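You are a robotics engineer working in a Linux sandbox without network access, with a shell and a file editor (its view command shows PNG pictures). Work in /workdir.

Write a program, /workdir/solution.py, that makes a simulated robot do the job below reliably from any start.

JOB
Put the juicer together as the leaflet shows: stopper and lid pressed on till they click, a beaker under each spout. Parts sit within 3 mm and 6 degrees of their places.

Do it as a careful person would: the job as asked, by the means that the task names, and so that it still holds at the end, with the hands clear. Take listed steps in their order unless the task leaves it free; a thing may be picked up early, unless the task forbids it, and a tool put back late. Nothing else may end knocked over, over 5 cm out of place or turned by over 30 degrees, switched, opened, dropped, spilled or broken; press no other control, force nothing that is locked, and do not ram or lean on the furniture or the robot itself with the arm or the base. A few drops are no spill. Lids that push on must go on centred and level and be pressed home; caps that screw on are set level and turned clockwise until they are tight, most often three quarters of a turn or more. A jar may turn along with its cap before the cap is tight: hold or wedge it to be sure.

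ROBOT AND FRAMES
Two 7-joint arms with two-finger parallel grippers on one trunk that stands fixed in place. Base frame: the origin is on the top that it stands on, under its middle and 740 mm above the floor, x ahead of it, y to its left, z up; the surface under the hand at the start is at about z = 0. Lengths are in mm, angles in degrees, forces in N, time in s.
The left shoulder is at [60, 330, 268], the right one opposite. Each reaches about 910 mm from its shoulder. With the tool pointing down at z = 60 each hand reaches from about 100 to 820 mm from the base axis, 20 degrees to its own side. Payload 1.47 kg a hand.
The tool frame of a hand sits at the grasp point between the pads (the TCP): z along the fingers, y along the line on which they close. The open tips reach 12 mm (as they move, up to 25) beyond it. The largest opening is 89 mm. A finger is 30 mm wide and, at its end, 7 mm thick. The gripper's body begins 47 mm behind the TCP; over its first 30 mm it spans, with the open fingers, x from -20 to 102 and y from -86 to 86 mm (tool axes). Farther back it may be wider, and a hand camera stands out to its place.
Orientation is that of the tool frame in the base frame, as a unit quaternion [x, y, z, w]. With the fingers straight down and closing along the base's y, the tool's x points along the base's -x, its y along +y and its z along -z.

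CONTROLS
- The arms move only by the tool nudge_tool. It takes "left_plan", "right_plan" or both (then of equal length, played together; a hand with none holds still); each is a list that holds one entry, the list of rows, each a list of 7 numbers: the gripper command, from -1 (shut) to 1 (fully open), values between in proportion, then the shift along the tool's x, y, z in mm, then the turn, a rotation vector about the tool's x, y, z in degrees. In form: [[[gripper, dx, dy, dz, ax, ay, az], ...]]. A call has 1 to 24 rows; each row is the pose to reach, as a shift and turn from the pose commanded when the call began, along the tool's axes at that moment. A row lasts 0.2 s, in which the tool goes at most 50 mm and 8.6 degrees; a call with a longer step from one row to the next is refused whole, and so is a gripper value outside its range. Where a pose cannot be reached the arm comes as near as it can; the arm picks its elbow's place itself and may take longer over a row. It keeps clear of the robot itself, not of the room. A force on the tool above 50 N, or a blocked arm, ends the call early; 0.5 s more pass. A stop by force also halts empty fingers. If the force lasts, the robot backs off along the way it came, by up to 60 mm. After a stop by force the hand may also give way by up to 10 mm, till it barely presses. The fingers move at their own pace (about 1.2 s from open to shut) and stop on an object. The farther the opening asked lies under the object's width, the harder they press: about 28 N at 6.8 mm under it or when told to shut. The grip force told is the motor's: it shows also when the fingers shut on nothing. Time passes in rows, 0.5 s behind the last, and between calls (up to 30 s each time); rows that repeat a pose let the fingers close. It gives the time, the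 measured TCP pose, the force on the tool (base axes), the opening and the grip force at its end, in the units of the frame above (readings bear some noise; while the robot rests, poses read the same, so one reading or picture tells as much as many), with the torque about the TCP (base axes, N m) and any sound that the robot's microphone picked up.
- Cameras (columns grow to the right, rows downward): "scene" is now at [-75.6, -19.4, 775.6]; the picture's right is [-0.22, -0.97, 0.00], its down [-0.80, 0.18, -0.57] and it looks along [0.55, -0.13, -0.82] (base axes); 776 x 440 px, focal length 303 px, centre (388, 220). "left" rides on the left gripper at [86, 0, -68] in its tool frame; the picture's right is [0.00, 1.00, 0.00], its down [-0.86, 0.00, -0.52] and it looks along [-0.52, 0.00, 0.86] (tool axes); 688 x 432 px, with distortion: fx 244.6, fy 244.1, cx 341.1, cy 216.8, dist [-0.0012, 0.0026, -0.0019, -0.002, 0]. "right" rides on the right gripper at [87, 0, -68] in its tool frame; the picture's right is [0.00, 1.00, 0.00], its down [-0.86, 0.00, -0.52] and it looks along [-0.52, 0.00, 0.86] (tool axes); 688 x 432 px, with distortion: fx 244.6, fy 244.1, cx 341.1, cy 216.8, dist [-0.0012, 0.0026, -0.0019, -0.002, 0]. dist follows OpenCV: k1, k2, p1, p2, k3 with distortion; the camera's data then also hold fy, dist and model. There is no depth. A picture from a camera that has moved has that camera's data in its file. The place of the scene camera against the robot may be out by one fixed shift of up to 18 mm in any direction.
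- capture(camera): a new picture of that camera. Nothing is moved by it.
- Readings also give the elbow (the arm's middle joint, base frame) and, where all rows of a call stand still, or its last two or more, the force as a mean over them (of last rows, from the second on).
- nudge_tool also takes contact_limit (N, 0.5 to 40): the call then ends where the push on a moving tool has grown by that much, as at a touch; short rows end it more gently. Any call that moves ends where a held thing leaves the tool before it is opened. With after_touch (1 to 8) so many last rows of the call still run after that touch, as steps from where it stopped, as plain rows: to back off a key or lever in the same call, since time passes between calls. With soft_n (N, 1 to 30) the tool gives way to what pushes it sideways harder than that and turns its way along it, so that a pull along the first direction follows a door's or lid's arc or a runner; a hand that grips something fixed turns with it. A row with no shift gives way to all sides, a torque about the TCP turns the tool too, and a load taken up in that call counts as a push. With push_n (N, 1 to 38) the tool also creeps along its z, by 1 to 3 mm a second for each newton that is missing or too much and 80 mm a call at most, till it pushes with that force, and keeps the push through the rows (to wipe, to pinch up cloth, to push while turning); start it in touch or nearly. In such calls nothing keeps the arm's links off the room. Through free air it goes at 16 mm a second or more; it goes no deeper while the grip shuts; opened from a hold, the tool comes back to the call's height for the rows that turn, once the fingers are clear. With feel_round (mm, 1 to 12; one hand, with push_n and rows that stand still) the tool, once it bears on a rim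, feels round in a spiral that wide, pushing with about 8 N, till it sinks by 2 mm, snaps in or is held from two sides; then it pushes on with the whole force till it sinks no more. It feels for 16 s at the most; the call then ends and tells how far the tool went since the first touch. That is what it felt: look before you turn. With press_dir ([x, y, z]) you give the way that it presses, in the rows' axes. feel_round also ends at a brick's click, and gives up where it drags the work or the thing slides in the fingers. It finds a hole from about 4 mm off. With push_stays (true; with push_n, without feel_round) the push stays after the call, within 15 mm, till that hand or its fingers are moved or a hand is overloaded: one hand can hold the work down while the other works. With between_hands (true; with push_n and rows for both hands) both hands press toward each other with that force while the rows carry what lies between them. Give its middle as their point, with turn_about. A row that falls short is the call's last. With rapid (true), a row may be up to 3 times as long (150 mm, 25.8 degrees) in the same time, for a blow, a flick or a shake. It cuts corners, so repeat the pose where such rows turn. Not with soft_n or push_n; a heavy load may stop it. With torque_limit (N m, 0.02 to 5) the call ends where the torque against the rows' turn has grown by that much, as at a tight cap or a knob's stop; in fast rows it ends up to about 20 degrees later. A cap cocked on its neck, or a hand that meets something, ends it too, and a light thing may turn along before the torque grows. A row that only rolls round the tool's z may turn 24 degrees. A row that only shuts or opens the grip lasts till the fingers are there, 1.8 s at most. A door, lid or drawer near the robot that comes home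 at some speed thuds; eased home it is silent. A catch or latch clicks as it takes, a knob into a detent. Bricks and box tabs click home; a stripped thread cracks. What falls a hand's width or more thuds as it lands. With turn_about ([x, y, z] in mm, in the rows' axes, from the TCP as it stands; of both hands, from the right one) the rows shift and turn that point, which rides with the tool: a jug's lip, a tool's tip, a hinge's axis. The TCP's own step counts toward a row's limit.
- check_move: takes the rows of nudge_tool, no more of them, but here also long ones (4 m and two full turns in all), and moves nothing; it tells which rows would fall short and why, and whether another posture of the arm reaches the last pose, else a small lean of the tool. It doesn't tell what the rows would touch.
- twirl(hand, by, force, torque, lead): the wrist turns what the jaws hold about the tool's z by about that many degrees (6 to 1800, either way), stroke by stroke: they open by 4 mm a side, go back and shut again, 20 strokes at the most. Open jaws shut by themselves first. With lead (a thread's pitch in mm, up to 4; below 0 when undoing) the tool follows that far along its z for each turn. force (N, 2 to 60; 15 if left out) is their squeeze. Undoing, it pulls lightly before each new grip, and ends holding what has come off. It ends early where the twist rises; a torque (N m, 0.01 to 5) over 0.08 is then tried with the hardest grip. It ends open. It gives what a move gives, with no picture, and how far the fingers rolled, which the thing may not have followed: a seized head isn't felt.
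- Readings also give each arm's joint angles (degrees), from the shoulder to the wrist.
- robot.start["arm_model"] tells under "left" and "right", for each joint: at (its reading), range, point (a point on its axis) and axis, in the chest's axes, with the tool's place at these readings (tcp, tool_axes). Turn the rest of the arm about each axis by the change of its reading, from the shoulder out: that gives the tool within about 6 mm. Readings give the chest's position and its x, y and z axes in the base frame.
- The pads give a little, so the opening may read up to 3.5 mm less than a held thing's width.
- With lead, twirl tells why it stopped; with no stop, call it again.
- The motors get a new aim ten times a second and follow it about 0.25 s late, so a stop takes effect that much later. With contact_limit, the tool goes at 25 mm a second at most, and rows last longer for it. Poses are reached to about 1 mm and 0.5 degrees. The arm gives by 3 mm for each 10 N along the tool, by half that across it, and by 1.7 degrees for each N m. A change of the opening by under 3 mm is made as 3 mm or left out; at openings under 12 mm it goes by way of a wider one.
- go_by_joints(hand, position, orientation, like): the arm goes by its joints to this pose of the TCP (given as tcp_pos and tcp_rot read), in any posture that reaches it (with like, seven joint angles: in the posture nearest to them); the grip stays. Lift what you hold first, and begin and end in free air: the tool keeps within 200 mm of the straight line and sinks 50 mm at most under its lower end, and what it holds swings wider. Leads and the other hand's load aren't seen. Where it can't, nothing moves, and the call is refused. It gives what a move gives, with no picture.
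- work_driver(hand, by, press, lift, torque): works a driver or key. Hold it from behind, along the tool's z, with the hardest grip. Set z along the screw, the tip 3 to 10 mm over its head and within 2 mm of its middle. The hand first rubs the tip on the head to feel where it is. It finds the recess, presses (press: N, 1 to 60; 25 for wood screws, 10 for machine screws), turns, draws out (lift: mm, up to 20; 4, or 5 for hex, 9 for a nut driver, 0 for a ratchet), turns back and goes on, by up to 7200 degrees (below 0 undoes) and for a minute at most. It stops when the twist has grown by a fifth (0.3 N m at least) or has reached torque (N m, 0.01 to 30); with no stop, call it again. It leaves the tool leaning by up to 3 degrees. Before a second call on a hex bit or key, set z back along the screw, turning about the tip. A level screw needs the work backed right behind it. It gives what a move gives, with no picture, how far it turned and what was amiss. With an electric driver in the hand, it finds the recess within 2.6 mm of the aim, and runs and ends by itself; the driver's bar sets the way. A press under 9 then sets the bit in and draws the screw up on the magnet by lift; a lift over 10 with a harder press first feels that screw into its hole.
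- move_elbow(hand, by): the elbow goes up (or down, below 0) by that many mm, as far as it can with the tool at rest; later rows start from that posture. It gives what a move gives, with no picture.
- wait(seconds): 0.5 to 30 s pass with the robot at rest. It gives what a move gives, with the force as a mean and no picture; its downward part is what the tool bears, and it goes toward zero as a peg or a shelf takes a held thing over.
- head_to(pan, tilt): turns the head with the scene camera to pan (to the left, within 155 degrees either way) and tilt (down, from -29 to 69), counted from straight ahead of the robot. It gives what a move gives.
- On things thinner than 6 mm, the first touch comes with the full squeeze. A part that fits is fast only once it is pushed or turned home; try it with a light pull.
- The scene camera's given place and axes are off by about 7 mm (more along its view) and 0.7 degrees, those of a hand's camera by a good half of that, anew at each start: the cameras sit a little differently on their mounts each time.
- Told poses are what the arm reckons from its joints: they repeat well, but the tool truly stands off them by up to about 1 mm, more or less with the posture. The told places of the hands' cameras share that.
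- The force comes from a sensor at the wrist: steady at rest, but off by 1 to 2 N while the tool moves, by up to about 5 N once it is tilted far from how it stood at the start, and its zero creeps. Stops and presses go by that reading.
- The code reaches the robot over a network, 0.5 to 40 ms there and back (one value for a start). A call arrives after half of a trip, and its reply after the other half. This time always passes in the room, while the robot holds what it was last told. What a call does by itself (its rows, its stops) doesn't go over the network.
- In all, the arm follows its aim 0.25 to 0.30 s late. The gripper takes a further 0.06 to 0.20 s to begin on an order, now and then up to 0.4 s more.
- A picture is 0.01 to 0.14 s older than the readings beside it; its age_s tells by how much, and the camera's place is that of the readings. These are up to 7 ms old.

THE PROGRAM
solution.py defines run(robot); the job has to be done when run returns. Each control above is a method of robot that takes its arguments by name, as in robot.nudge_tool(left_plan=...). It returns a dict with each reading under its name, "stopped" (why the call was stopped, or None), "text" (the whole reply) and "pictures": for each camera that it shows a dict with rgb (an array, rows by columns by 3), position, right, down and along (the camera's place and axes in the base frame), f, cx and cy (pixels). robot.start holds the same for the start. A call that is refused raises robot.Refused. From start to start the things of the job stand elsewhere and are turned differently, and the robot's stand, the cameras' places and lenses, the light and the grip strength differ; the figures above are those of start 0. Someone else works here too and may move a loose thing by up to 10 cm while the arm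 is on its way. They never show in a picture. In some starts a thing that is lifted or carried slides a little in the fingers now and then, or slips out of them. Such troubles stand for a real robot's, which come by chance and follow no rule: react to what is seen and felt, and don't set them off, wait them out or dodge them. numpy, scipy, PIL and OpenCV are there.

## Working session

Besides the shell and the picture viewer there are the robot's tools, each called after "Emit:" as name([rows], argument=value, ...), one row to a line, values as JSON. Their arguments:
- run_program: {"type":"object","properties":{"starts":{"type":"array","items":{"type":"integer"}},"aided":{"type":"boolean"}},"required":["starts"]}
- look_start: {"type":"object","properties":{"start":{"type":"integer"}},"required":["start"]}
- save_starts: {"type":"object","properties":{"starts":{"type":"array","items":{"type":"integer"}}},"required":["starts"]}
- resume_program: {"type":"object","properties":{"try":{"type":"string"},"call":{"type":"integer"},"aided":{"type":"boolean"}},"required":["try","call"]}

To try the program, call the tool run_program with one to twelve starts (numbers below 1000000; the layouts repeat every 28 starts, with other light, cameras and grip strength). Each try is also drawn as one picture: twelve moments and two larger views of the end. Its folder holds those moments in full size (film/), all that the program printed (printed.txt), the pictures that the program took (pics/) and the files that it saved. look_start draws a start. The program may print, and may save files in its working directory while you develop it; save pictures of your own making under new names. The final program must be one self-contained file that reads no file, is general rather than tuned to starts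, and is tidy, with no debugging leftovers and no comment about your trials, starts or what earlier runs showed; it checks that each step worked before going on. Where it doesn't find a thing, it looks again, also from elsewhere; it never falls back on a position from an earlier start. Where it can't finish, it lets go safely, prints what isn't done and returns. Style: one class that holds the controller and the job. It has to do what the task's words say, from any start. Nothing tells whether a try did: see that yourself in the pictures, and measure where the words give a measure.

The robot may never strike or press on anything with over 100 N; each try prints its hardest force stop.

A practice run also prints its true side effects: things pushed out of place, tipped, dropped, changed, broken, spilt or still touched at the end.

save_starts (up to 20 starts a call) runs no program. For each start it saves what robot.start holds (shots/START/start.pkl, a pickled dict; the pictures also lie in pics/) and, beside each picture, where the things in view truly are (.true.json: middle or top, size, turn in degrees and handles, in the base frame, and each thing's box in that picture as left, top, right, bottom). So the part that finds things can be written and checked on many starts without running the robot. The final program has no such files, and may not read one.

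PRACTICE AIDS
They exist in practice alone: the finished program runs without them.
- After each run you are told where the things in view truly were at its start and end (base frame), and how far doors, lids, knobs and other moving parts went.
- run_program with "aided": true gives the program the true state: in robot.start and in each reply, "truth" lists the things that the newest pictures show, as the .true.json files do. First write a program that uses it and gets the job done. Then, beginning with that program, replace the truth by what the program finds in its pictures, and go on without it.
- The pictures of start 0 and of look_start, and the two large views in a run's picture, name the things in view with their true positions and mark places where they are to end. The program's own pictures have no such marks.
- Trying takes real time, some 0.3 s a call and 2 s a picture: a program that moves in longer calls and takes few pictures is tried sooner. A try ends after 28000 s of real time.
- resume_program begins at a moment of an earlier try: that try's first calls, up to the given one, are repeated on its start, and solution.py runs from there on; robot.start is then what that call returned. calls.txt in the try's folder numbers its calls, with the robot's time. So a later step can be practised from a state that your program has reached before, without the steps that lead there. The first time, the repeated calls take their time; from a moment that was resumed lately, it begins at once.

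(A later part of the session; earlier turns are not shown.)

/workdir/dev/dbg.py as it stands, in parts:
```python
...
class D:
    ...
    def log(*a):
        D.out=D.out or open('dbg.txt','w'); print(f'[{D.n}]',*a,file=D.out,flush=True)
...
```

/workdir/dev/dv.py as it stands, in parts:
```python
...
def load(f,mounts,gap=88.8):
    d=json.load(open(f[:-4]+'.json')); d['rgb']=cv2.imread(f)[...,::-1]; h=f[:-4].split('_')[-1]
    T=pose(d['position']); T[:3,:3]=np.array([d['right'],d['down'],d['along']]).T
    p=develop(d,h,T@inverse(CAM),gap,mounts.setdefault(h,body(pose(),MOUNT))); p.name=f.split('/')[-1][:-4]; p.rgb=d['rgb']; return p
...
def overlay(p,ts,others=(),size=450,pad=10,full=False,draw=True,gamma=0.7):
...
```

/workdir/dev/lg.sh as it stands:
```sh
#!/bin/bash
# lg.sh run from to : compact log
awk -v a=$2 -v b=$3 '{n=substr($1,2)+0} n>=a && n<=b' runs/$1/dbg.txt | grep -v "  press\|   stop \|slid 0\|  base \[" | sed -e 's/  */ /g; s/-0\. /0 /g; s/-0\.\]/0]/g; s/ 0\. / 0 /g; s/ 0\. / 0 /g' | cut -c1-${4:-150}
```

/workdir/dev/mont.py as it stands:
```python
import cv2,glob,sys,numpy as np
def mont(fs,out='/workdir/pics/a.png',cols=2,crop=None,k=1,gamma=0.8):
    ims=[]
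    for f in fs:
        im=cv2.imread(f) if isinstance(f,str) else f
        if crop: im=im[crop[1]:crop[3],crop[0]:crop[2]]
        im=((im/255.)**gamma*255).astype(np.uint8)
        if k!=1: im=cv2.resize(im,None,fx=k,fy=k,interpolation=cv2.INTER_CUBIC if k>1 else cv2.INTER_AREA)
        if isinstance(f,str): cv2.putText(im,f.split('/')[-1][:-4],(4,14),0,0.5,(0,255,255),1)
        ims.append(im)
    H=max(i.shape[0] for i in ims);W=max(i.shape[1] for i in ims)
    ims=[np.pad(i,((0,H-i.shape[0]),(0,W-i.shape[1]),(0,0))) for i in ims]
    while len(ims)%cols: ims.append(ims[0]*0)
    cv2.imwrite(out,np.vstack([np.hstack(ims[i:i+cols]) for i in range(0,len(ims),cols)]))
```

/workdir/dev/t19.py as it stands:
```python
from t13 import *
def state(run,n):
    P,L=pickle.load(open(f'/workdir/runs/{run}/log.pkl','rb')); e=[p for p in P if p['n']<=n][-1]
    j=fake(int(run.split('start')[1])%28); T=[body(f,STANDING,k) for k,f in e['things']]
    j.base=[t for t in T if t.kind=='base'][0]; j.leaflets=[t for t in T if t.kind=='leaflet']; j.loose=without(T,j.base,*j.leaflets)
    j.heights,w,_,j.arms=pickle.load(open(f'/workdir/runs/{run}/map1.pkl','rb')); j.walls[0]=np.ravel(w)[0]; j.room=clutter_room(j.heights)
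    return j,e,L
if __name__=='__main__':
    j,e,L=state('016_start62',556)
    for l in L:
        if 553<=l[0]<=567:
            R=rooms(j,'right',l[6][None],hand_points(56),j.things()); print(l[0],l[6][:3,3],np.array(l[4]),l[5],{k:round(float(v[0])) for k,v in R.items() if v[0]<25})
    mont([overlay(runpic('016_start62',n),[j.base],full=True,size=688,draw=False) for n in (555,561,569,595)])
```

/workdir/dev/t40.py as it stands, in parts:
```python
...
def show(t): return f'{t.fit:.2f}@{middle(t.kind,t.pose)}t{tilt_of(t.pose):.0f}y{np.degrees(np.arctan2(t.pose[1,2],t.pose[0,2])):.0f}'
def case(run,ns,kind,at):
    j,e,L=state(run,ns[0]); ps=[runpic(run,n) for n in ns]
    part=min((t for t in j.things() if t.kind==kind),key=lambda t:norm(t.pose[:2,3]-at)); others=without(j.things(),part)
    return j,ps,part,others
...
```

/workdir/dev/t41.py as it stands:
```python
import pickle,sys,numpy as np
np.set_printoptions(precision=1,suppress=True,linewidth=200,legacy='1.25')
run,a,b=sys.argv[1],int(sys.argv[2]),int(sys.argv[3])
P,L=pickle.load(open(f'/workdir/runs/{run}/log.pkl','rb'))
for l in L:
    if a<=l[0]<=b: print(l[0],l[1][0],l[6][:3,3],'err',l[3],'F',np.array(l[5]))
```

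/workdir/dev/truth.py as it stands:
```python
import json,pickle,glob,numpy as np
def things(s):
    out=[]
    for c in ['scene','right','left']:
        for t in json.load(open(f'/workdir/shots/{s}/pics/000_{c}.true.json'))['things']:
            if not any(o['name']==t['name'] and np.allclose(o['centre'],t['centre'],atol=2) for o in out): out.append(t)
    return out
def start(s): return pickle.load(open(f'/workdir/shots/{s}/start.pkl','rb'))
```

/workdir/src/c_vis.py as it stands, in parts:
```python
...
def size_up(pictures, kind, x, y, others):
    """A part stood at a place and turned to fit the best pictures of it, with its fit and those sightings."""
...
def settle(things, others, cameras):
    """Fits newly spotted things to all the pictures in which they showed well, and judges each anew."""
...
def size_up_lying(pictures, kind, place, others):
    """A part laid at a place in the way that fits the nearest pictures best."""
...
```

```bash
cd /workdir; cat /tmp/t8_all.txt | cut -c1-220; grep -n "== done\|TROUBLE\|shift\|put aside\|survey" runs/023_start168/dbg.txt | cut -c1-250; grep -n "== done\|TROUBLE\|shift\|put aside\|survey" runs/023_start175/dbg.txt | cut -c1-250
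```

```text
0 R SHOVEr9[-44.   0.] T132 SHIFTr3[ 10. -43.] T3 bowl:r1/-15 stop:r5/0 cage:r7/0 stra:r7/0 auge:r1/-15 lid:r0/0 push:r1/0 beak:r1/-15>PUSHr3 beak:r6/-30 86s
1 R T3 bowl:r1/-15 stop:r7/0 cage:l10/0 stra:r9/0 auge:r1/-15 lid:r0/0 push:r1/0 beak:r5/-30 beak:r5/-30 25s
2 R T341 SHIFTr46[ 42. -12.] T29 bowl:r1/-15 stop:r5/0 cage:r7/0 stra:r7/0 auge:r0/0 lid:r0/0 push:r1/0 beak:r5/-30 beak:r0/-15>PUSHr29 188s
3 R T9 bowl:r1/-15 stop:r13/0 cage:r7/0 stra:r7/0 auge:l3/-15 lid:r2/0 push:r1/0 beak:r5/-30 beak:r2/-30>PUSHr12 47s
4 R T3 bowl:r0/0 stop:r8/-15 cage:r7/0 stra:r7/0 auge:r1/-15 lid:r0/0 push:r1/0 beak:r3/-30>PUSHr5 beak:r5/-30 32s
5 R T6 bowl:r0/0 stop:r5/0 cage:r7/0 stra:r7/0 auge:l3/-15 lid:r4/-30 push:r1/-15 beak:l4/-30>PUSHl5 beak:l5/-30 38s
6 R T3 bowl:r0/0 stop:r7/0 cage:r7/0 stra:r7/0 auge:l3/-15 lid:r3/0 push:l3/0 beak:l5/-30 beak:r4/-30>PUSHr4 40s
7 R T107 SHIFTr3[18. 40.] T16 bowl:r9/0 stop:XXXXr225/-30 cage:r9/0 stra:r7/0 auge:r1/-15 lid:r9/15 push:r1/-15 beak:r2/-30>PUSHr16 beak:r11/-30 64s
8 R T107 SHIFTr3[43.  8.] T9 bowl:r0/0 stop:r5/0 cage:r8/0 stra:l9/0 auge:l0/0 lid:r2/0 push:l9/-30 beak:l5/-30 beak:l1/-15>PUSHl8 104s
9 R T3 bowl:r0/0 stop:r11/-30 cage:r7/0 stra:r7/0 auge:r2/-15 lid:r0/-15 push:r1/-15 beak:r5/-30 beak:r6/-30 23s
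10 R T6 bowl:r0/0 stop:r5/0 cage:r7/0 stra:r7/0 auge:r1/15 lid:r0/0 push:l4/-15 beak:l2/-30>PUSHl3 beak:l5/-30 41s
11 R T6 bowl:r0/0 stop:r5/0 cage:r7/0 stra:l9/0 auge:l1/15 lid:r2/0 push:l3/-15 beak:l15/45 beak:r7/-30 47s
12 R T4 bowl:r0/0 stop:r5/0 cage:r8/0 stra:r7/0 auge:l4/-15 lid:r2/0 push:l16/-15 beak:l7/-30 beak:l5/-30 32s
13 R T3 bowl:r1/-15 stop:l7/0 cage:l7/0 stra:l7/0 auge:l0/0 lid:r2/0 push:l9/-30 beak:l5/-30 beak:r10/-30 34s
14 R T3 bowl:r0/0 stop:r8/-15 cage:l13/0 stra:r9/0 auge:r0/0 lid:r0/0 push:r1/0 beak:r2/-30>PUSHr3 beak:r5/-30 26s
15 R T3 bowl:r1/-15 stop:r5/0 cage:r7/0 stra:r7/0 auge:l4/-15 lid:r3/0 push:r2/-15 beak:r0/-15>PUSHr3 beak:r5/-30 26s
16 R T3 bowl:r0/0 stop:r6/0 cage:r8/0 stra:r7/0 auge:r0/0 lid:r0/0 push:r1/0 beak:r5/-30 beak:r5/-30 19s
17 R T3 bowl:r0/0 stop:r5/0 cage:r7/0 stra:r7/0 auge:r0/0 lid:r0/-15 push:r1/-15 beak:r7/-30 beak:r5/-30 19s
18 R T3 bowl:r1/-15 stop:r5/0 cage:r7/0 stra:r7/0 auge:r2/-15 lid:r1/-15 push:r1/-15 beak:r2/30>PUSHr3 beak:r5/-30 23s
19 R T3 bowl:r1/-15 stop:r5/0 cage:r7/0 stra:r7/0 auge:l3/-15 lid:r2/0 push:r1/-15 beak:r5/-30 beak:r15/-30 26s
20 R T3 bowl:r1/-15 stop:l7/0 cage:l7/0 stra:l7/0 auge:l1/-15 lid:r2/0 push:r1/-15 beak:PUSHr4 beak:r5/-30 18s
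21 R T3 bowl:r1/0 stop:r5/0 cage:r7/0 stra:r7/0 auge:r1/-15 lid:r0/0 push:r1/-15 beak:r5/-30 beak:r9/-45 21s
22 R SHOVEr10[-44.   0.] T3 EARLY stopper6[340. -20.] bowl:r0/0 stop:r5/0 cage:r7/0 stra:r7/0 auge:r0/0 lid:r1/0 push:r1/0 beak:r6/-30 beak:r12/-30 17s
23 R T242 SHIFTl22[39. 21.] T6 bowl:r0/0 stop:r5/0 cage:r7/0 stra:r7/0 auge:r10/-30 lid:r1/-15 push:r1/-15 beak:r1/-15>PUSHr6 beak:r5/-30 49s
24 R T3 bowl:r0/0 stop:r8/-15 cage:r7/0 stra:r7/0 auge:r1/-15 lid:r0/0 push:r1/0 beak:r5/-30 beak:r1/-15>PUSHr4 23s
25 R T6 EARLY stopper13[ 380. -100.] bowl:r1/0 stop:r8/-15 cage:r7/0 stra:r7/0 auge:l4/-15 lid:r2/0 push:l3/0 beak:r7/-30 beak:l8/-30 20s
26 R T6 bowl:r0/0 stop:r5/0 cage:r10/0 stra:r7/0 auge:l2/0 lid:l0/0 push:l1/0 beak:l5/-30 beak:l8/-45 18s
27 R T29 SHIFTr4[-29.  33.] T3 bowl:r0/0 stop:r8/-15 cage:r7/0 stra:r7/0 auge:r0/0 lid:r0/0 push:r1/0 beak:r5/-30 beak:r1/-15>PUSHr6 47s
3:[29] survey wall [745, 995] {'right': array([-1.3, -0.7, -1.4,  0.2,  0.2, -0.3]), 'left': array([-4.1, -0.8, -9. , -0. ,  0.8, -0.3])}
19:[40] shift 131 [(218, array([ 7.3, 23.9])), (280, array([12.8, 42.1])), (199, array([ 3. , 24.8])), (254, array([ 5.3, 43.7])), (194, array([-1.3, 25. ])), (219, array([-2.4, 43.9])), (189, array([-5.7, 24.4])), (189, array([-10. ,  42.9])), (178,
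24:[84] survey wall [745, 995] {'right': array([-1.3, -0.6, -1.4,  0.2,  0.2, -0.3]), 'left': array([-4. , -0.9, -9. , -0. ,  0.8, -0.3])}
37:[84] shift 6 []
52:[116] == done bowl clock 288.5 real 592 cpu 144
73:[153] == done stopper clock 333.4 real 654 cpu 148
89:[182] == done cage clock 370.2 real 716 cpu 152
105:[211] == done strainer clock 405.9 real 781 cpu 156
120:[240] == done auger clock 443.6 real 842 cpu 158
138:[277] == done lid clock 500.7 real 934 cpu 162
154:[306] == done pusher clock 541.1 real 998 cpu 165
201:[393] == done beaker clock 682.3 real 1164 cpu 180
242:[463] == done beaker clock 796.5 real 1266 cpu 189
248:[463] TROUBLE no hand can bring the beaker to its place
256:[477] TROUBLE no hand can bring the beaker to its place
262:[490] TROUBLE no hand can bring the beaker to its place
270:[504] TROUBLE no hand can bring the beaker to its place
278:[517] TROUBLE no hand can bring the beaker to its place
287:[532] TROUBLE no hand can bring the beaker to its place
295:[545] TROUBLE no hand can bring the beaker to its place
303:[559] TROUBLE no hand can bring the beaker to its place
2:[30] survey wall [745, 905] {'right': array([-3.4, -0.5,  3.3, -0.1, -0. ,  0. ]), 'left': array([-2.5,  2.1,  3.7,  0.1,  0.2,  0.1])}
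15:[30] shift 110 [(234, array([-14.6,  20.3])), (357, array([-25.7,  35.7])), (235, array([-17.9,  17.4])), (364, array([-31.5,  30.7])), (235, array([-20.7,  14.1])), (361, array([-36.4,  24.8])), (231, array([-22.8,  10.3])), (336, array([-40.1,  
24:[75] survey wall [745, 905] {'right': array([-3.4, -0.4,  3.3, -0.1, -0. , -0. ]), 'left': array([-2.3,  2.2,  3.5,  0.1,  0.2,  0.2])}
37:[75] shift 12 []
52:[106] == done bowl clock 236.9 real 502 cpu 100
62:[123] TROUBLE no hand can bring the stopper to its place
64:[131] put aside strainer
78:[162] TROUBLE no hand can bring the stopper to its place
92:[193] TROUBLE no hand can bring the stopper to its place
96:[201] TROUBLE no hand can bring the stopper to its place
100:[209] TROUBLE no hand can bring the stopper to its place
104:[217] TROUBLE no hand can bring the stopper to its place
108:[225] TROUBLE no hand can bring the stopper to its place
118:[252] TROUBLE no hand can bring the stopper to its place
```

View /workdir/runs/023_start168/film.png

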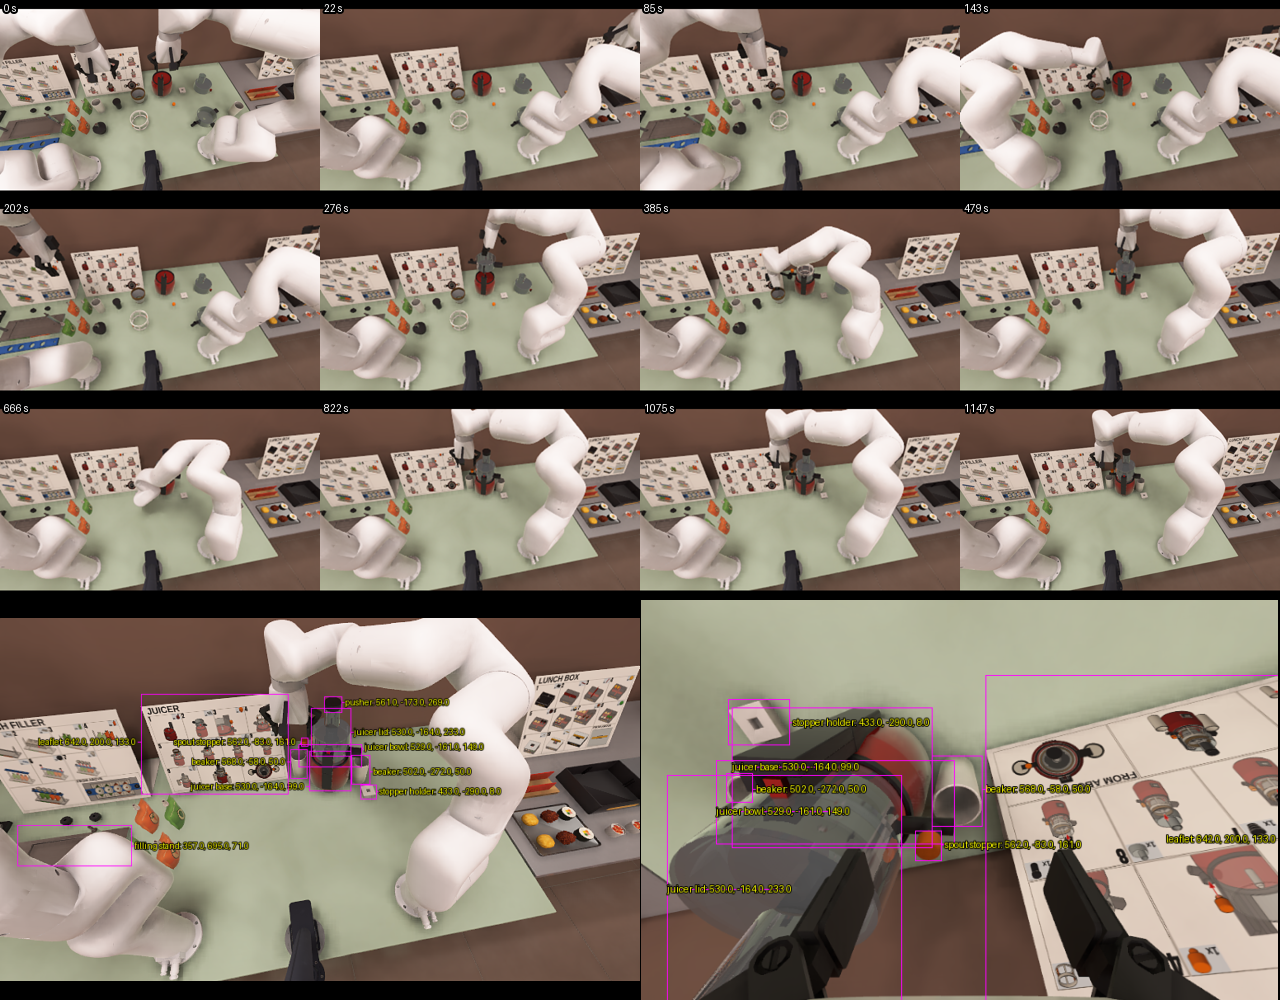

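```bash
cd /workdir && dev/lg.sh 023_start168 29 40 200 | head -22; dev/lg.sh 023_start168 306 480 170
```

```text
[29] recognise holder 0.84@[ 483.3 -289.6 8. ]t0
[29] survey wall [745, 995] {'right': array([-1.3, -0.7, -1.4, 0.2, 0.2, -0.3]), 'left': array([-4.1, -0.8, -9. , 0 , 0.8, -0.3])}
[29] base 0.80@[ 527.5 -142.4 99. ]t0 73.1 next []
[29] strainer 0.86@[457. 32.8 42.5]t0 -0.0 next []
[29] stopper 0.78@[ 370. -198. 13.]t0 -0.0 next [0.2]
[29] beaker 0.77@[ 245.1 -568.7 50. ]t0 0.0 next [0.21, 0.22, 0.28, 0.19]
[29] auger 0.73@[266.1 279. 49. ]t0 -0.0 next [0.23, 0.22]
[29] pusher 0.73@[419.9 176.2 39. ]t0 -0.0 next [0.26, 0.16, 0.2]
[29] beaker 0.71@[416.8 293.4 50. ]t0 -0.0 next [0.21, 0.22, 0.28, 0.19]
[29] cage 0.68@[278.6 42.2 35.5]t0 114.8 next [0.07, 0.04, 0.08]
[29] bowl 0.66@[ 234.5 -371. 31. ]t0 111.0 next [0.23, 0.2, 0.08]
[29] lid 0.66@[ 490.9 -448.2 57.5]t0 138.3 next [0.22, 0.21]
[29] leaflet [547.5 200. ] 0.0
[29] leaflet [547.5 694. ] 0.0
[33] track base l [33] fit 0.36 w 837 [ 1.9 -1.5 0 0 0 0 ]
[33] juicer hunted False [ 33.7 -30.2 0 0 0 -2.3]
[34] track holder l [34] fit 0.93 w 367 [ 2.8 -0.1 0 0 0 0.1]
[40] shift 131 [(218, array([ 7.3, 23.9])), (280, array([12.8, 42.1])), (199, array([ 3. , 24.8])), (254, array([ 5.3, 43.7])), (194, array([-1.3, 25. ])), (219, array([-2.4, 43.9])), (189, array([-5.
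[306] track base+ r [306] fit 0.80 w 1214 [0 -0.5 0 0 0 0 ]
[306] track pusher r [306] fit 0.84 w 266 [ 0.8 0.1 0 -0.1 -1.2 0 ]
[306] sits pusher 1 [0.7 0.8 0 ] tilt 1.2 turn 15.0
[306] == done pusher clock 541.1 real 998 cpu 165
[306] plan beaker taking [0.7 2.4] setting [211.2 210.3]
[306] push starts [(12, 18), (13, 21), (14, 1), (15, 0), (17, 0), (17, 8), (20, 1), (22, 0)]
[306] -> right 2.8 lean -30 False
[310] track beaker r [310] fit 0.81 w 600 [ 0 -1.3 0 0 0 0 ]
[313] track beaker r [313] fit 0.82 w 583 [0.2 0.5 0 0 0 0 ]
[318] held beaker gap 56.0 first 0.67 [-0.5 0.1 0.1 0 0.1 0 ]
[322] held beaker gap 56.0 steady 0.91 [ 0 0 0.4 -0.1 0 0 ]
[322] carry beaker 0.1 turn 210 [ 0 0 44.] [ 0 0 44.]
[323] feeling [470.3 184.4 310.2] 46.2
[324] feeling [468.2 171.3 293.4] 46.2
[325] feeling [466.9 157.1 278. ] 46.2
[326] feeling [466.5 142. 263.9] 46.2
[327] feeling [467.1 126. 251.4] 46.2
[328] feeling [468.5 109.5 240.5] 46.2
[329] feeling [470.9 92.5 231.4] 46.2
[330] feeling [474. 75.3 224.1] 46.2
[331] feeling [478. 58.1 218.7] 46.2
[332] feeling [482.7 41.1 215.3] 46.2
[333] feeling [488. 24.6 213.7] 46.2
[334] feeling [494. 8.6 214. ] 46.2
[335] feeling [497.9 3. 210.7] 9.2
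[336] feeling [512.1 -19.9 197.4] 9.2
[337] feeling [524. -43.4 184. ] 9.2
[339] held beaker gap 56.0 steady 0.85 [-0.5 0.4 0.1 0.1 0.1 0 ]
[344] set beaker short [0.8 0.8 1.2] [-0.2, -0.2, 1.3]
[356] track base+ r [353] fit 0.73 w 1857 [-0.8 0.3 0 0 0 0 ]
[356] track beaker r [353] fit 0.62 w 416 [ 0.3 -0.4 0 0 0 0 ]
[356] track base+ r [356] fit 0.55 w 1233 [ 0.3 0.1 0 0 0 0 ]
[356] track beaker r [356] fit 0.68 w 418 [-0.3 0.1 0 0 0 0 ]
[356] sits beaker 2 [-1.2 45.1 0 ] tilt 0.0 turn 137.5
[356] push right 3.5 [ 43.4 -12.3]
[360] track base+ r [360] fit 0.56 w 1789 [-0.6 1.1 0 0 0 0 ]
[361] track beaker r [361] fit 0.90 w 526 [1. 0.4 0 0 0 0 ]
[375] track base+ r [372] fit 0.67 w 1885 [-0.4 0.2 0 0 0 0 ]
[375] track beaker r [372] fit 0.54 w 422 [ 0.7 0.1 0 0 0 0 ]
[375] track base+ r [375] fit 0.64 w 1461 [ 0.5 -0.2 0 0 0 0 ]
[375] track beaker r [375] fit 0.71 w 421 [ 0.3 -0.7 0 0 0 0 ]
[375] sits beaker 2 [ 0.6 11.7 0 ] tilt 0.0 turn 0.1
[379] track base+ r [379] fit 0.59 w 1823 [-0.7 1. 0 0 0 0 ]
[380] track beaker r [380] fit 0.94 w 549 [-0.8 0.5 0 0 0 0 ]
[393] track base+ r [390] fit 0.63 w 1638 [0 -0.4 0 0 0 0 ]
[393] track beaker r [390] fit 0.69 w 417 [-0.6 0 0 0 0 0 ]
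[393] track base+ r [393] fit 0.75 w 2114 [-0.9 0.4 0 0 0 0 ]
[393] track beaker r [393] fit 0.53 w 301 [-0.9 0.3 0 0 0 0 ]
[393] sits beaker 2 [-0.6 0.3 0 ] tilt 0.0 turn -0.0
[393] == done beaker clock 682.3 real 1164 cpu 180
[393] plan beaker taking [ 0 309.3] setting [ 4.2 212.6]
[393] -> right 5.6 lean -30 True
[398] track beaker r [398] fit 0.83 w 600 [ 0.1 -0.4 0 0 0 0 ]
[401] track beaker r [401] fit 0.79 w 583 [-0.7 -0.1 0 0 0 0 ]
[406] held beaker gap 56.0 first 0.60 [-0.1 0.1 0.4 0.1 0 0 ]
[410] held beaker gap 56.0 steady 0.88 [-0.2 0.3 0.1 -0.1 0 0 ]
[410] carry beaker 3.7 turn 225 [ -2.4 -54.9 6. ] [ 0 0 44.]
[414] held beaker gap 56.0 steady 0.83 [-0.2 -0.3 0.1 0.1 0.1 0 ]
[414] track base+ r [414] fit 0.53 w 434 [-0.1 0.2 0 0 0 0 ]
[419] set beaker short [ 0.2 -0.6 0.7] [-0.6, -0.1, 0.5]
[430] track base+ r [427] fit 0.61 w 1871 [ 1.6 -0.3 0 0 0 0 ]
[430] track beaker r [427] fit 0.84 w 421 [ 0.6 0.6 0 0 0 0 ]
[430] track base+ r [430] fit 0.82 w 2055 [ 0.2 0.9 0 0 0 -0.1]
[430] track beaker r [430] fit 0.58 w 273 [-0.7 -0.3 0 0 0 0 ]
[430] sits beaker 2 [-1.6 -0.7 0 ] tilt 0.0 turn -135.0
[430] push right 0.8 [-0.2 1.8]
[434] track base+ r [434] fit 0.61 w 1080 [ 1. -1.1 0 0 0 0 ]
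[435] track beaker r [435] fit 0.57 w 392 [ 0.7 4.1 0 0 0 0 ]
[446] feeling [ 411.1 -336.2 378. ] 9.8
[447] feeling [ 426.1 -320.4 353.4] 9.8
[448] feeling [ 438.3 -303.3 328.1] 9.8
[449] feeling [ 447.6 -285.5 302.3] 9.8
[450] feeling [ 454.1 -267. 276.2] 9.8
[451] feeling [ 457.6 -248.4 250. ] 9.8
[453] track base+ r [445] fit 0.63 w 1850 [ 0 -0.3 0 0 0 0 ]
[453] track beaker r [445] fit 0.83 w 406 [ 1.5 -0.8 0 0 0 0 ]
[453] track base+ r [453] fit 0.62 w 1950 [ 0 -0.5 0 0 0 0 ]
[453] track beaker r [453] fit 0.78 w 351 [-0.5 -0.3 0 0 0 0 ]
[453] sits beaker 2 [ 0.4 -0.7 0 ] tilt 0.0 turn 0.0
[453] feeling [ 453.4 -268. 278.8] 9.8
[454] feeling [ 445.8 -287.9 307.4] 9.8
[455] feeling [ 434.8 -307.3 335.6] 9.8
[456] feeling [ 420.4 -326.1 363.1] 9.8
[457] feeling [ 402.6 -343.9 389.7] 9.8
[463] track base+ r [460] fit 0.62 w 1862 [-0.1 0.1 0 0 0 0 ]
[463] track beaker r [460] fit 0.85 w 407 [ 0.2 0.2 0 0 0 0 ]
[463] track base+ r [463] fit 0.80 w 2060 [-0.1 0.3 0 0 0 0 ]
[463] track beaker r [463] fit 0.54 w 275 [ 0.2 0 0 0 0 0 ]
[463] sits beaker 2 [ 0.9 -0.7 0 ] tilt 0.0 turn 0.0
[463] == done beaker clock 796.5 real 1266 cpu 189
[463] push right 105.7 [0.7 2.1]
[463] plan beaker taking [210.1 212.1] setting [211.2 210.3]
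[463] push starts [(13, 25), (13, 19), (14, 1), (15, 0), (17, 0), (18, 8), (20, 1), (22, 0)]
[463] -> left 215.6 lean -15 False
[463] TROUBLE no hand can bring the beaker to its place
[469] feeling [506.1 -20.4 265. ] 10.1
[470] feeling [520.1 -46.9 250. ] 10.1
[472] feeling [521.6 -46.6 271.4] 10.0
[473] feeling [520.6 -46.8 300.2] 10.0
[477] recognise beaker 0.65@[568.6 -59.1 50. ]t0 0.65@[568.6 -59.1 50. ]t0 0.73@[568.6 -58.9 50. ]t180 0.15@[810.3 301.1 27.1]t88 0.73@[568.6 -59. 50. ]t180
[477] rescue beaker direct inf
[477] -> inf None
[477] TROUBLE no hand can bring the beaker to its place
```

```bash
cd /workdir && dev/lg.sh 023_start175 30 30 2500 | tail -1;  dev/lg.sh 023_start175 31 135 170; cat dev/t42.py; cat dev/t13.py
```

```text
[30] shift 110 [(234, array([-14.6, 20.3])), (357, array([-25.7, 35.7])), (235, array([-17.9, 17.4])), (364, array([-31.5, 30.7])), (235, array([-20.7, 14.1])), (361, array([-36.4, 24.8])), (231, array([-22.8, 10.3])), (336, array([-40.1, 18.1])), (225, array([-24.2, 6.2])), (292, array([-42.6, 10.8])), (222, array([-24.9, 1.9])), (252, array([-43.9, 3.3])), (29, array([10.3, 22.8])), (23, array([18.1, 40.1])), (215, array([ 6.2, 24.2])), (132, array([10.8, 42.6])), (221, array([ 1.9, 24.9])), (222, array([ 3.3, 43.9])), (220, array([-2.5, 24.9])), (242, array([-4.4, 43.8])), (222, array([-6.8, 24.1])), (279, array([-11.9, 42.3])), (228, array([-10.9, 22.5])), (322, array([-19.1, 39.6]))]
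[34] feeling [ 171.3 -626.8 164.1] 6.4
[35] feeling [ 161.3 -609.4 154.1] 6.4
[36] feeling [ 151.8 -591.3 144. ] 6.4
[38] track base r [38] fit 0.36 w 1040 [ 0.5 -0.7 0 0 0 -0.2]
[38] juicer hunted False [ 1. -1.2 0 0 0 0 ]
[39] track base r [39] fit 0.51 w 1026 [ 0.4 -1.5 0 0 0 -0.5]
[42] LANDED right [ -2.6 -10.5 3.8 -0.9 0.1 -0.4] [-80.4 0.4 0.8 149.1 23.5 65.9 18.3] None
[75] recognise holder 0.17@[ 67.2 -301.7 8. ]t0 0.11@[ 94.7 -357.7 8. ]t0 0.13@[ 65.8 -368.7 8. ]t0
[75] survey wall [745, 905] {'right': array([-3.4, -0.4, 3.3, -0.1, 0 , 0 ]), 'left': array([-2.3, 2.2, 3.5, 0.1, 0.2, 0.2])}
[75] base 0.80@[ 219.7 -449.7 99. ]t0 125.0 next []
[75] strainer 0.87@[ 417.4 -343.8 42.5]t0 0.0 next []
[75] stopper 0.85@[ 452.9 -517.3 13. ]t0 -0.0 next [0.15, 0.09]
[75] beaker 0.83@[ 477.8 -144.5 50. ]t0 -0.0 next [0.12, 0.27, 0.14, 0.18]
[75] auger 0.73@[ 187.4 -102.6 49. ]t0 -0.0 next [0.19, 0.24]
[75] pusher 0.72@[ 375.8 -104.5 39. ]t0 -0.0 next [0.39, 0.37, 0.4]
[75] bowl 0.69@[ 217. -782.2 31. ]t0 120.4 next [0.14, 0.04, 0.3]
[75] lid 0.68@[ 462.5 -832.3 57.5]t0 -108.9 next [0.24, 0.17]
[75] cage 0.64@[ 252.4 -291.6 35.5]t0 161.8 next [0.24, 0.24, 0.22]
[75] beaker 0.61@[ 300.2 -1025.6 50. ]t0 0.0 next [0.12, 0.27, 0.14, 0.18]
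[75] leaflet [ 546. -219.5] -2.8
[75] leaflet [546.5 296. ] 0.0
[75] shift 12 []
[75] plan bowl taking [ 11.2 313.1] setting [ 0 226.4]
[75] -> right 11.2 lean 0 True
[80] track bowl r [80] fit 0.69 w 1704 [ 0.6 0.5 0 0 0 -0.5]
[83] track bowl r [83] fit 0.63 w 1707 [ 0.3 0.1 0 0 0 -0.3]
[88] held bowl gap 5.8 first 0.89 [ 0.3 0.9 -0.7 -0.1 -0.8 -0.6]
[92] held bowl gap 5.8 steady 0.61 [-0.3 0.1 0.4 -0.9 -0.1 0.1]
[92] held bowl gap 5.8 SLID 0.81 [-0.4 0.3 0.2 -1.5 0 0 ]
[92] carry bowl 0.8 turn 0 [ 0 0 38.] [ 0 0 38.]
[96] held bowl gap 5.8 steady 0.79 [0 -0.2 0 -0.2 0 0 ]
[96] track base r [96] fit 0.81 w 1319 [ 0.3 0.5 0 0 0 0 ]
[101] set bowl short [0.3 0 0.3] [0.3, -0.3, -0.8]
[106] track base r [106] fit 0.79 w 1124 [ 0.2 -0.2 0 0 0 0.1]
[106] track bowl r [106] fit 0.77 w 1589 [ 0.4 -1. 0 0 -0.7 0 ]
[106] sits bowl 1 [ 0.2 -0.8 0 ] tilt 0.7 turn -0.0
[106] == done bowl clock 236.9 real 502 cpu 100
[106] plan stopper taking [ 2.3 308.2] setting [ 18.7 215.2]
[106] -> right 26.2 lean -30 True
[110] track stopper r [110] fit 0.84 w 188 [ 0.1 -0.3 0 0 0 0 ]
[113] track stopper r [113] fit 0.01 w 211 [-1.5 1.1 0 0 0 0 ]
[115] recognise stopper 0.00@[ 451.9 -520.5 13. ]t0 0.33@[ 527.5 -483.2 13. ]t0 0.34@[ 520.7 -484.8 12.5]t180 0.00@[ 169.3 -378.3 161. ]t0
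[123] recognise stopper -0.00@[ 453. -517.6 13. ]t0 0.52@[ 540. -471.7 13. ]t0 0.00@[ 485. -277.6 13. ]t0 0.68@[ 541.8 -473.8 12.5]t180 0.67@[ 541.8 -473.8 12.5]t180 0.26
[123] rescue stopper direct 309.535510928452
[123] -> 309.535510928452 ('right', (0, 0, 14.5), array([180., 20., 0., 0., 0., 0.]))
[123] TROUBLE no hand can bring the stopper to its place
[131] recognise stopper 0.58@[ 541.5 -471.6 13. ]t0 0.58@[ 541.5 -471.6 13. ]t0 0.65@[ 541.8 -473.5 12.5]t180 0.65@[ 541.8 -473.5 12.5]t180 0.63@[ 380.1 -246.9 10.9]t90 0
[131] put aside strainer
[131] plan strainer taking [0. 7.3] setting [0.1 0.1]
[131] -> right 0.1 lean 0 False
[134] track strainer r [134] fit 0.89 w 1062 [-0.9 -0.3 0 0 0 0 ]
from t13 import *
L=int(sys.argv[1]); j=fake(L); j.begin(STEPS[0]); base=j.base
if L==7: base.pose=upright(196.3,-489.4,0,126)
out=[f'{L} {base.pose[:2,3]} now {j.beaker_trouble(base.pose):.0f}']
for turn in range(0,360,10):
  for n in (25,44):
    end=base.pose@upright(yaw=turn)@upright(x=n,yaw=-turn)
    c=j.best_push('base',*pushes('base',end,[yaw_of(end)+turn],n),without(j.things(),base))
    if c.cost<UNFIT and (t:=j.beaker_trouble(end))<UNFIT: out.append(f'{turn}/{n}:{c.hand[0]}{c.cost:.0f}T{t:.0f}')
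print(*out)
from t8 import *
def rooms(j,hand,tools,shell,things):
    """per tool pose: dict of rooms"""
    arm=j.arms[hand]; q,m=solve(arm,tools); st=strain(arm,q,m); P=carry(tools,shell); S=link_spheres(arm,q)[:,5:]; Rr=LINK_RADII[5:]
    R={'reach':np.where(st<UNFIT,50,-50)}
    for tag,p,r in (('h',P,0),('a',S,Rr)):
        R[tag+'.clut']=(j.clutter_distance(p)-r).min(1)+8
        for t in things: R[tag+'.'+t.kind+str(int(t.pose[1,3]))]=(distance(p,t.kind,t.pose,150)-r).min(1)-(1 if tag=='h' else 6)
        o=j.arms[OTHER[hand]]
        for n,v in (('tab',p[...,2]-2),('wall',j.wall_distance(p)-4),('sh',norm(p-arm.points[1])-106),('post',distance(p,'post',pose(),200)-6),('col',distance(p,'column',arm.foot,200)-38),('ocol',distance(p,'column',o.foot,200)-50),('oarm',np.min([norm(p-c)-x-50 for c,x in zip(o.waiting,LINK_RADII)],0))):
            R[tag+'.'+n]=(v-r).min(1)
    return R
def why(j,tools,shell,things,label=lambda i:i,top=2):
    for hand in HANDS:
        R=rooms(j,hand,tools,shell,things); M=np.array(list(R.values())); w=M.min(0)
        for i in np.argsort(-w)[:top]: print('    ',hand,label(i),{k:round(float(v[i])) for k,v in R.items() if v[i]<15})
def upto(L,n):
    j=fake(L)
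    for st in STEPS[:n]:
        part=j.begin(st); part.pose=seat(j.goal); j.loose=without(j.loose,part); j.placed[st]=part
    return j,j.begin(STEPS[n])
def why_grasp(j,part,frame,opening):
    o=grasps(part); g=GRIPS[part.kind]; print('  ',part.kind,frame[:3,3])
    why(j,frame@o.tools,hand_points(opening,tip_reach(g.width)),without(j.things(),part),lambda i:(o.leans[i],int(yaw_of(frame@o.pinches[i]))))
def why_push(j,part):
    t=seat(j.goal)[:3,3]; T=pushes('beaker',seat(j.goal),HEADINGS,45)[2]; print('   push to',t)
    why(j,T,hand_points(28),without(j.things(),part),lambda i:(HEADINGS[i//12],PUSH_LEANS[i%12]),3)
if __name__=='__main__':
    j,p=upto(25,8); why_grasp(j,p,p.pose,74); print([(t['name'],t['centre']) for t in TR.things(25) if t['centre'][1]>380])
    j,p=upto(8,8); why_push(j,p); why_grasp(j,p,seat(j.goal),68)
    j,p=upto(0,7); why_push(j,p); why_grasp(j,p,seat(j.goal),68)
    for L in (22,25):
        j,p=upto(L,1); why_grasp(j,p,p.pose,40); j.placed={}; why_grasp(j,p,p.pose,40)
```

```bash
cd /workdir && cat dev/dv.py | head -60; cat dev/t40.py; ls runs/023_start175/pics | head -80 | tr '\n' ' '
```

```text
import sys,json,glob,os,time,pickle
sys.path.insert(0,'/workdir/dev')
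for _f in sorted(glob.glob('/workdir/src/[a-e]_*.py')): exec(compile(open(_f).read(),_f,'exec'),globals())
from mont import mont
import truth as TR
np.set_printoptions(precision=2,suppress=True,linewidth=160)
NAMES={'juicer base':'base','juicer bowl':'bowl','wiper cage':'cage','strainer':'strainer','auger':'auger','pusher':'pusher','beaker':'beaker','spout stopper':'stopper','juicer lid':'lid'}
OFF={'base':(0,5.4),'bowl':(1,8),'lid':(0,5.5)}
def true_things(L):
    out=[]
    for t in (TR.things(L) if isinstance(L,int) else L):
        k=NAMES.get(t['name'])
        if k: out.append(body(upright(t['centre'][0],t['centre'][1],t['foot_top_z'][0],t['yaw'])@upright(*(-np.array(OFF.get(k,(0,0))))),STANDING,k))
    return out
CAM=np.eye(4); CAM[:3,:3]=Rotation.from_matrix(np.array([[0,1,0],[-0.857,0,-0.515],[-0.515,0,0.857]]).T).as_matrix(); CAM[:3,3]=[86.5,0,-68]; CAM=CAM@pose([0.04,-0.25,0.67],[-0.15,0,0])
def load(f,mounts,gap=88.8):
    d=json.load(open(f[:-4]+'.json')); d['rgb']=cv2.imread(f)[...,::-1]; h=f[:-4].split('_')[-1]
    T=pose(d['position']); T[:3,:3]=np.array([d['right'],d['down'],d['along']]).T
    p=develop(d,h,T@inverse(CAM),gap,mounts.setdefault(h,body(pose(),MOUNT))); p.name=f.split('/')[-1][:-4]; p.rgb=d['rgb']; return p
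def colourise(ps):
    for h in {p.hand for p in ps}:
        t=table_colour([p for p in ps if p.hand==h])
        for p in ps:
            if p.hand==h: p.colours=colour_maps(p.image,t); p.table=t
def overlay(p,ts,others=(),size=450,pad=10,full=False,draw=True,gamma=0.7):
    uv=np.vstack([trace(p,t.pose,*edges_in_sight(p,t,list(ts)+list(others)))[0] for t in ts])
    if full or len(uv)<3: lo=np.zeros(2,int); hi=np.array(p.image.shape[1::-1])
    else: lo=np.maximum(uv.min(0)-pad,0).astype(int); hi=np.minimum(uv.max(0)+pad,p.image.shape[1::-1]).astype(int)
    k=size/max(hi-lo)
    im=cv2.resize(p.rgb[lo[1]:hi[1],lo[0]:hi[0],::-1],None,fx=k,fy=k,interpolation=cv2.INTER_CUBIC)
    im=((im/255.)**gamma*255).astype(np.uint8)
    if draw:
        for q in uv: cv2.circle(im,tuple((((q-lo+0.5)*k-0.5)*16).astype(int)),14,(255,255,0),-1,cv2.LINE_AA,4)
    cv2.putText(im,p.name,(2,12),0,0.45,(0,255,255),1)
    return im
def runpic(run,n):
    """picture n of a debug run with its logged state"""
    P,L=pickle.load(open(f'/workdir/runs/{run}/log.pkl','rb')); i=[p['n'] for p in P].index(n); e=P[i]; f=sorted(glob.glob(f'/workdir/runs/{run}/pics/*.png'),key=lambda f:int(f.split('/')[-1].split('_')[0]))[3+i]
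    M={e['hand']:body(e['mount'],MOUNT)}; p=load(f,M,e['gap']); p.tool=e['tool']; p.e=e
    if e['table'] is not None: p.colours=colour_maps(p.image,e['table'])
    p.things=[body(f,STANDING,k) for k,f in e['things']]; p.name=run[4:]+f' [{n}]'
    return p
from t19 import *
np.set_printoptions(precision=1,suppress=True,linewidth=200,legacy='1.25')
def show(t): return f'{t.fit:.2f}@{middle(t.kind,t.pose)}t{tilt_of(t.pose):.0f}y{np.degrees(np.arctan2(t.pose[1,2],t.pose[0,2])):.0f}'
def case(run,ns,kind,at):
    j,e,L=state(run,ns[0]); ps=[runpic(run,n) for n in ns]
    part=min((t for t in j.things() if t.kind==kind),key=lambda t:norm(t.pose[:2,3]-at)); others=without(j.things(),part)
    return j,ps,part,others
CASES=(('020_start149',(316,318,321),'beaker',(224,262)),('020_start152',(73,75,77),'stopper',(392,-540)),('020_start152',(289,292,296),'pusher',(253,383)),('020_start140',(251,253,255),'strainer',(493,34)))
if __name__=='__main__':
    ims=[]
    for run,ns,kind,at in CASES:
        j,ps,part,others=case(run,ns,kind,at); t0=time.time()
        S=strays(ps,kind,j.heights,others+j.fixtures); print(kind,at,*S[:6],len(S))
        T=[size_up_lying(ps,kind,s,others) for s in S[:4]]; print('  ',*map(show,T),round(time.time()-t0,1))
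        t=max(T,key=lambda t:t.fit); ims+=[overlay(p,[t],size=300,pad=25) for p in ps]
        m=middle(kind,t.pose); f=body(upright(*m[:2])@upright(yaw=180)@upright(*-m[:2])@t.pose,STANDING,kind)
        print('   flipped',hunt(ps,f,others,f.pose,np.multiply(STANDING,0.4),level_axes(f.pose,middle(kind,f.pose)),150))
    mont(ims,cols=3)
000_left.json 000_left.png 000_right.json 000_right.png 000_scene.json 000_scene.png 006_right.json 006_right.png 009_right.json 009_right.png 011_right.json 011_right.png 014_right.json 014_right.png 016_right.json 016_right.png 019_right.json 019_right.png 026_left.json 026_left.png 028_left.json 028_left.png 030_left.json 030_left.png 033_left.json 033_left.png 035_left.json 035_left.png 037_left.json 037_left.png 048_right.json 048_right.png 049_right.json 049_right.png 063_right.json 063_right.png 066_right.json 066_right.png 068_right.json 068_right.png 071_right.json 071_right.png 073_right.json 073_right.png 075_right.json 075_right.png 082_left.json 082_left.png 084_left.json 084_left.png 086_left.json 086_left.png 089_left.json 089_left.png 091_left.json 091_left.png 093_left.json 093_left.png 099_right.json 099_right.png 103_right.json 103_right.png 108_right.json 108_right.png 112_right.json 112_right.png 117_right.json 117_right.png 128_right.json 128_right.png 132_right.json 132_right.png 136_right.json 136_right.png 142_right.json 142_right.png 145_right.json 145_right.png 147_right.json 147_right.png 
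```

```bash
cd /workdir/dev && cat > t47.py <<'E'
from t40 import *
run='023_start175'
P,L=pickle.load(open(f'/workdir/runs/{run}/log.pkl','rb')); print([p['n'] for p in P])
ns=[p['n'] for p in P if 115<p['n']<=123]
j,ps,part,others=case(run,ns,'stopper',(453,-517))
a=size_up(ps,'stopper',541,-474,others); settle([a],others,False); print(show(a))
b=size_up_lying(ps,'stopper',(541,-474),others); print(show(b))
mont([overlay(p,[t],size=300,pad=15,draw=d) for t,d in ((a,False),(a,True),(b,True)) for p in ps],cols=len(ps))
E
OMP_NUM_THREADS=1 python3 t47.py
```

```text
[5, 7, 9, 11, 13, 15, 20, 22, 24, 26, 28, 30, 38, 39, 50, 52, 54, 56, 58, 60, 65, 67, 69, 71, 73, 75, 80, 83, 88, 92, 96, 106, 110, 113, 119, 121, 123, 125, 128, 131, 134, 137, 142, 146, 151, 153, 166, 168, 170, 174, 178, 181, 187, 190, 193, 195, 198, 201, 203, 206, 209, 211, 214, 217, 219, 222, 225, 227, 229, 232, 237, 240, 246, 249, 252]
0.52@[ 540.1 -471.5   13. ]t0y141
0.67@[ 541.8 -473.8   12.5]t180y-71
```

View /workdir/pics/a.png

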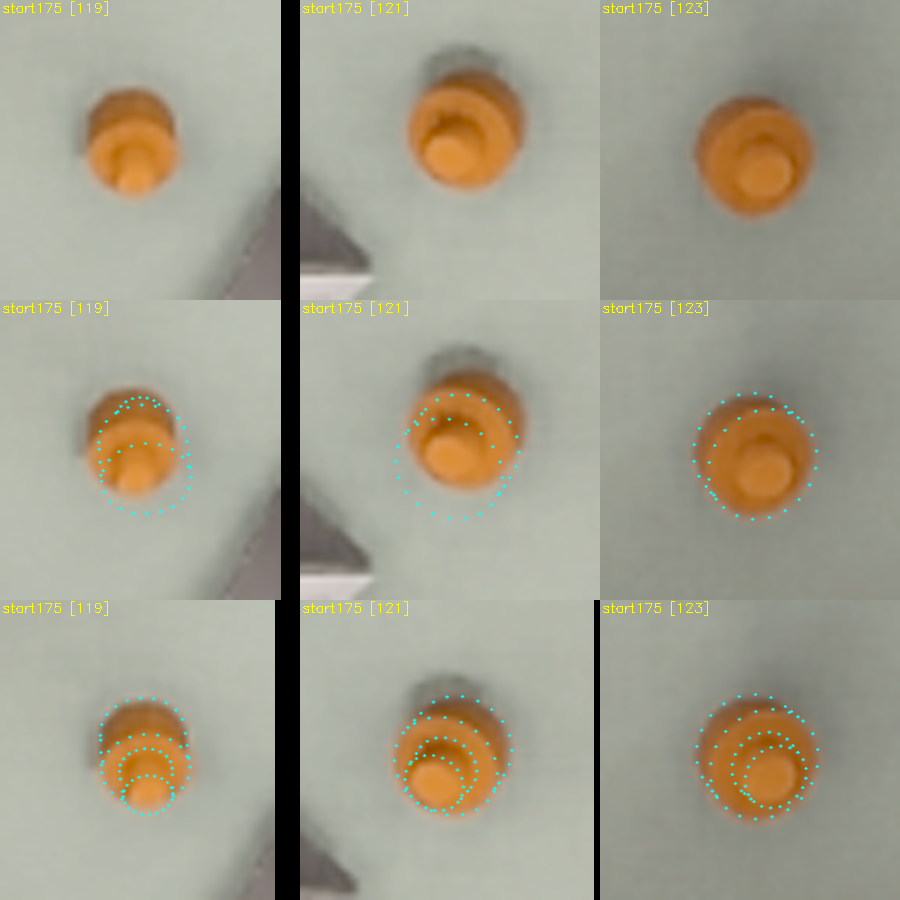

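```bash
cd /workdir && grep -n "holder" runs/023_start168/dbg.txt | cut -c1-200; python3 dev/t41.py 023_start168 31 41; grep -h "holder" runs/0[12]*/dbg.txt | grep track | cut -c1-120 | head
```

```text
2:[29] recognise holder 0.84@[ 483.3 -289.6    8. ]t0
18:[34] track holder l [34] fit 0.93 w 367 [ 2.8 -0.1  0.   0.  -0.   0.1]
23:[84] recognise holder 0.84@[ 433.2 -289.5    8. ]t0
31 l [ 471.3 -195.9  374.7] err [-0.2  0.4  0.2  0.3  0.1 -0. ] F [-0.2  0.4 -1.3]
32 l [ 522.5 -289.6  114.6] err [-0.2  0.1  0.1  0.3 -0.   0.1] F [ 0.   0.9 -1.3]
35 l [ 523.2 -289.4  114.5] err [ 0.5  0.3 -0.   0.1 -0.   0.1] F [-0.3  0.5 -1.1]
36 l [ 522.8 -290.    34.2] err [ 0.1 -0.3 -0.3  0.1 -0.   0.1] F [-0.2 -0.1 -1. ]
37 l [ 464.1 -289.7   34.8] err [-0.6 -0.1  0.3  0.1 -0.   0.1] F [ 0.1  0.3 -0.5]
38 l [ 522.4 -290.5   35.2] err [-0.3 -0.8  0.7  0.1  0.1  0.1] F [ 0.1  0.4 -1.3]
39 l [ 521.9 -289.7  113.8] err [-0.8  0.  -0.7  0.  -0.   0. ] F [-0.4  0.5 -1.4]
40 l [ 522.4 -290.   114.8] err [-0.3 -0.3  0.3  0.1 -0.   0.1] F [-0.3  0.5 -0.9]
41 l [ 471.2 -195.5  375.1] err [ 0.2  0.3  0.3 -0.2 -0.1 -0.1] F [-0.5  0.3 -1.2]
[38] track holder r [38] fit 0.87 w 377 [ 0.1 -0.1 -0.   0.  -0.  -0.3]
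[38] track holder r [38] fit 0.83 w 183 [-0.9 -0.2 -0.  -0.   0.  -0.2]
[38] track holder r [38] fit 0.85 w 375 [-1.6 -0.4 -0.  -0.  -0.   0.2]
[38] track holder r [38] fit 0.77 w 251 [ 0.1 -0.2 -0.   0.  -0.  -0.3]
[57] track holder r [57] fit 0.83 w 186 [-0.6 -0.3 -0.   0.   0.  -0.2]
[39] track holder r [39] fit 0.84 w 374 [-0.8 -0.1 -0.  -0.  -0.  -0.1]
[35] track holder l [35] fit 0.99 w 198 [-1.8 -1.7  0.  -0.   0.   0.1]
[56] track holder r [56] fit 0.83 w 260 [ 0.9  0.2 -0.  -0.  -0.   0. ]
[75] track holder r [75] fit 0.82 w 186 [-0.5 -0.   0.  -0.   0.   0.1]
[34] track holder l [34] fit 0.93 w 367 [ 2.8 -0.1  0.   0.  -0.   0.1]
```

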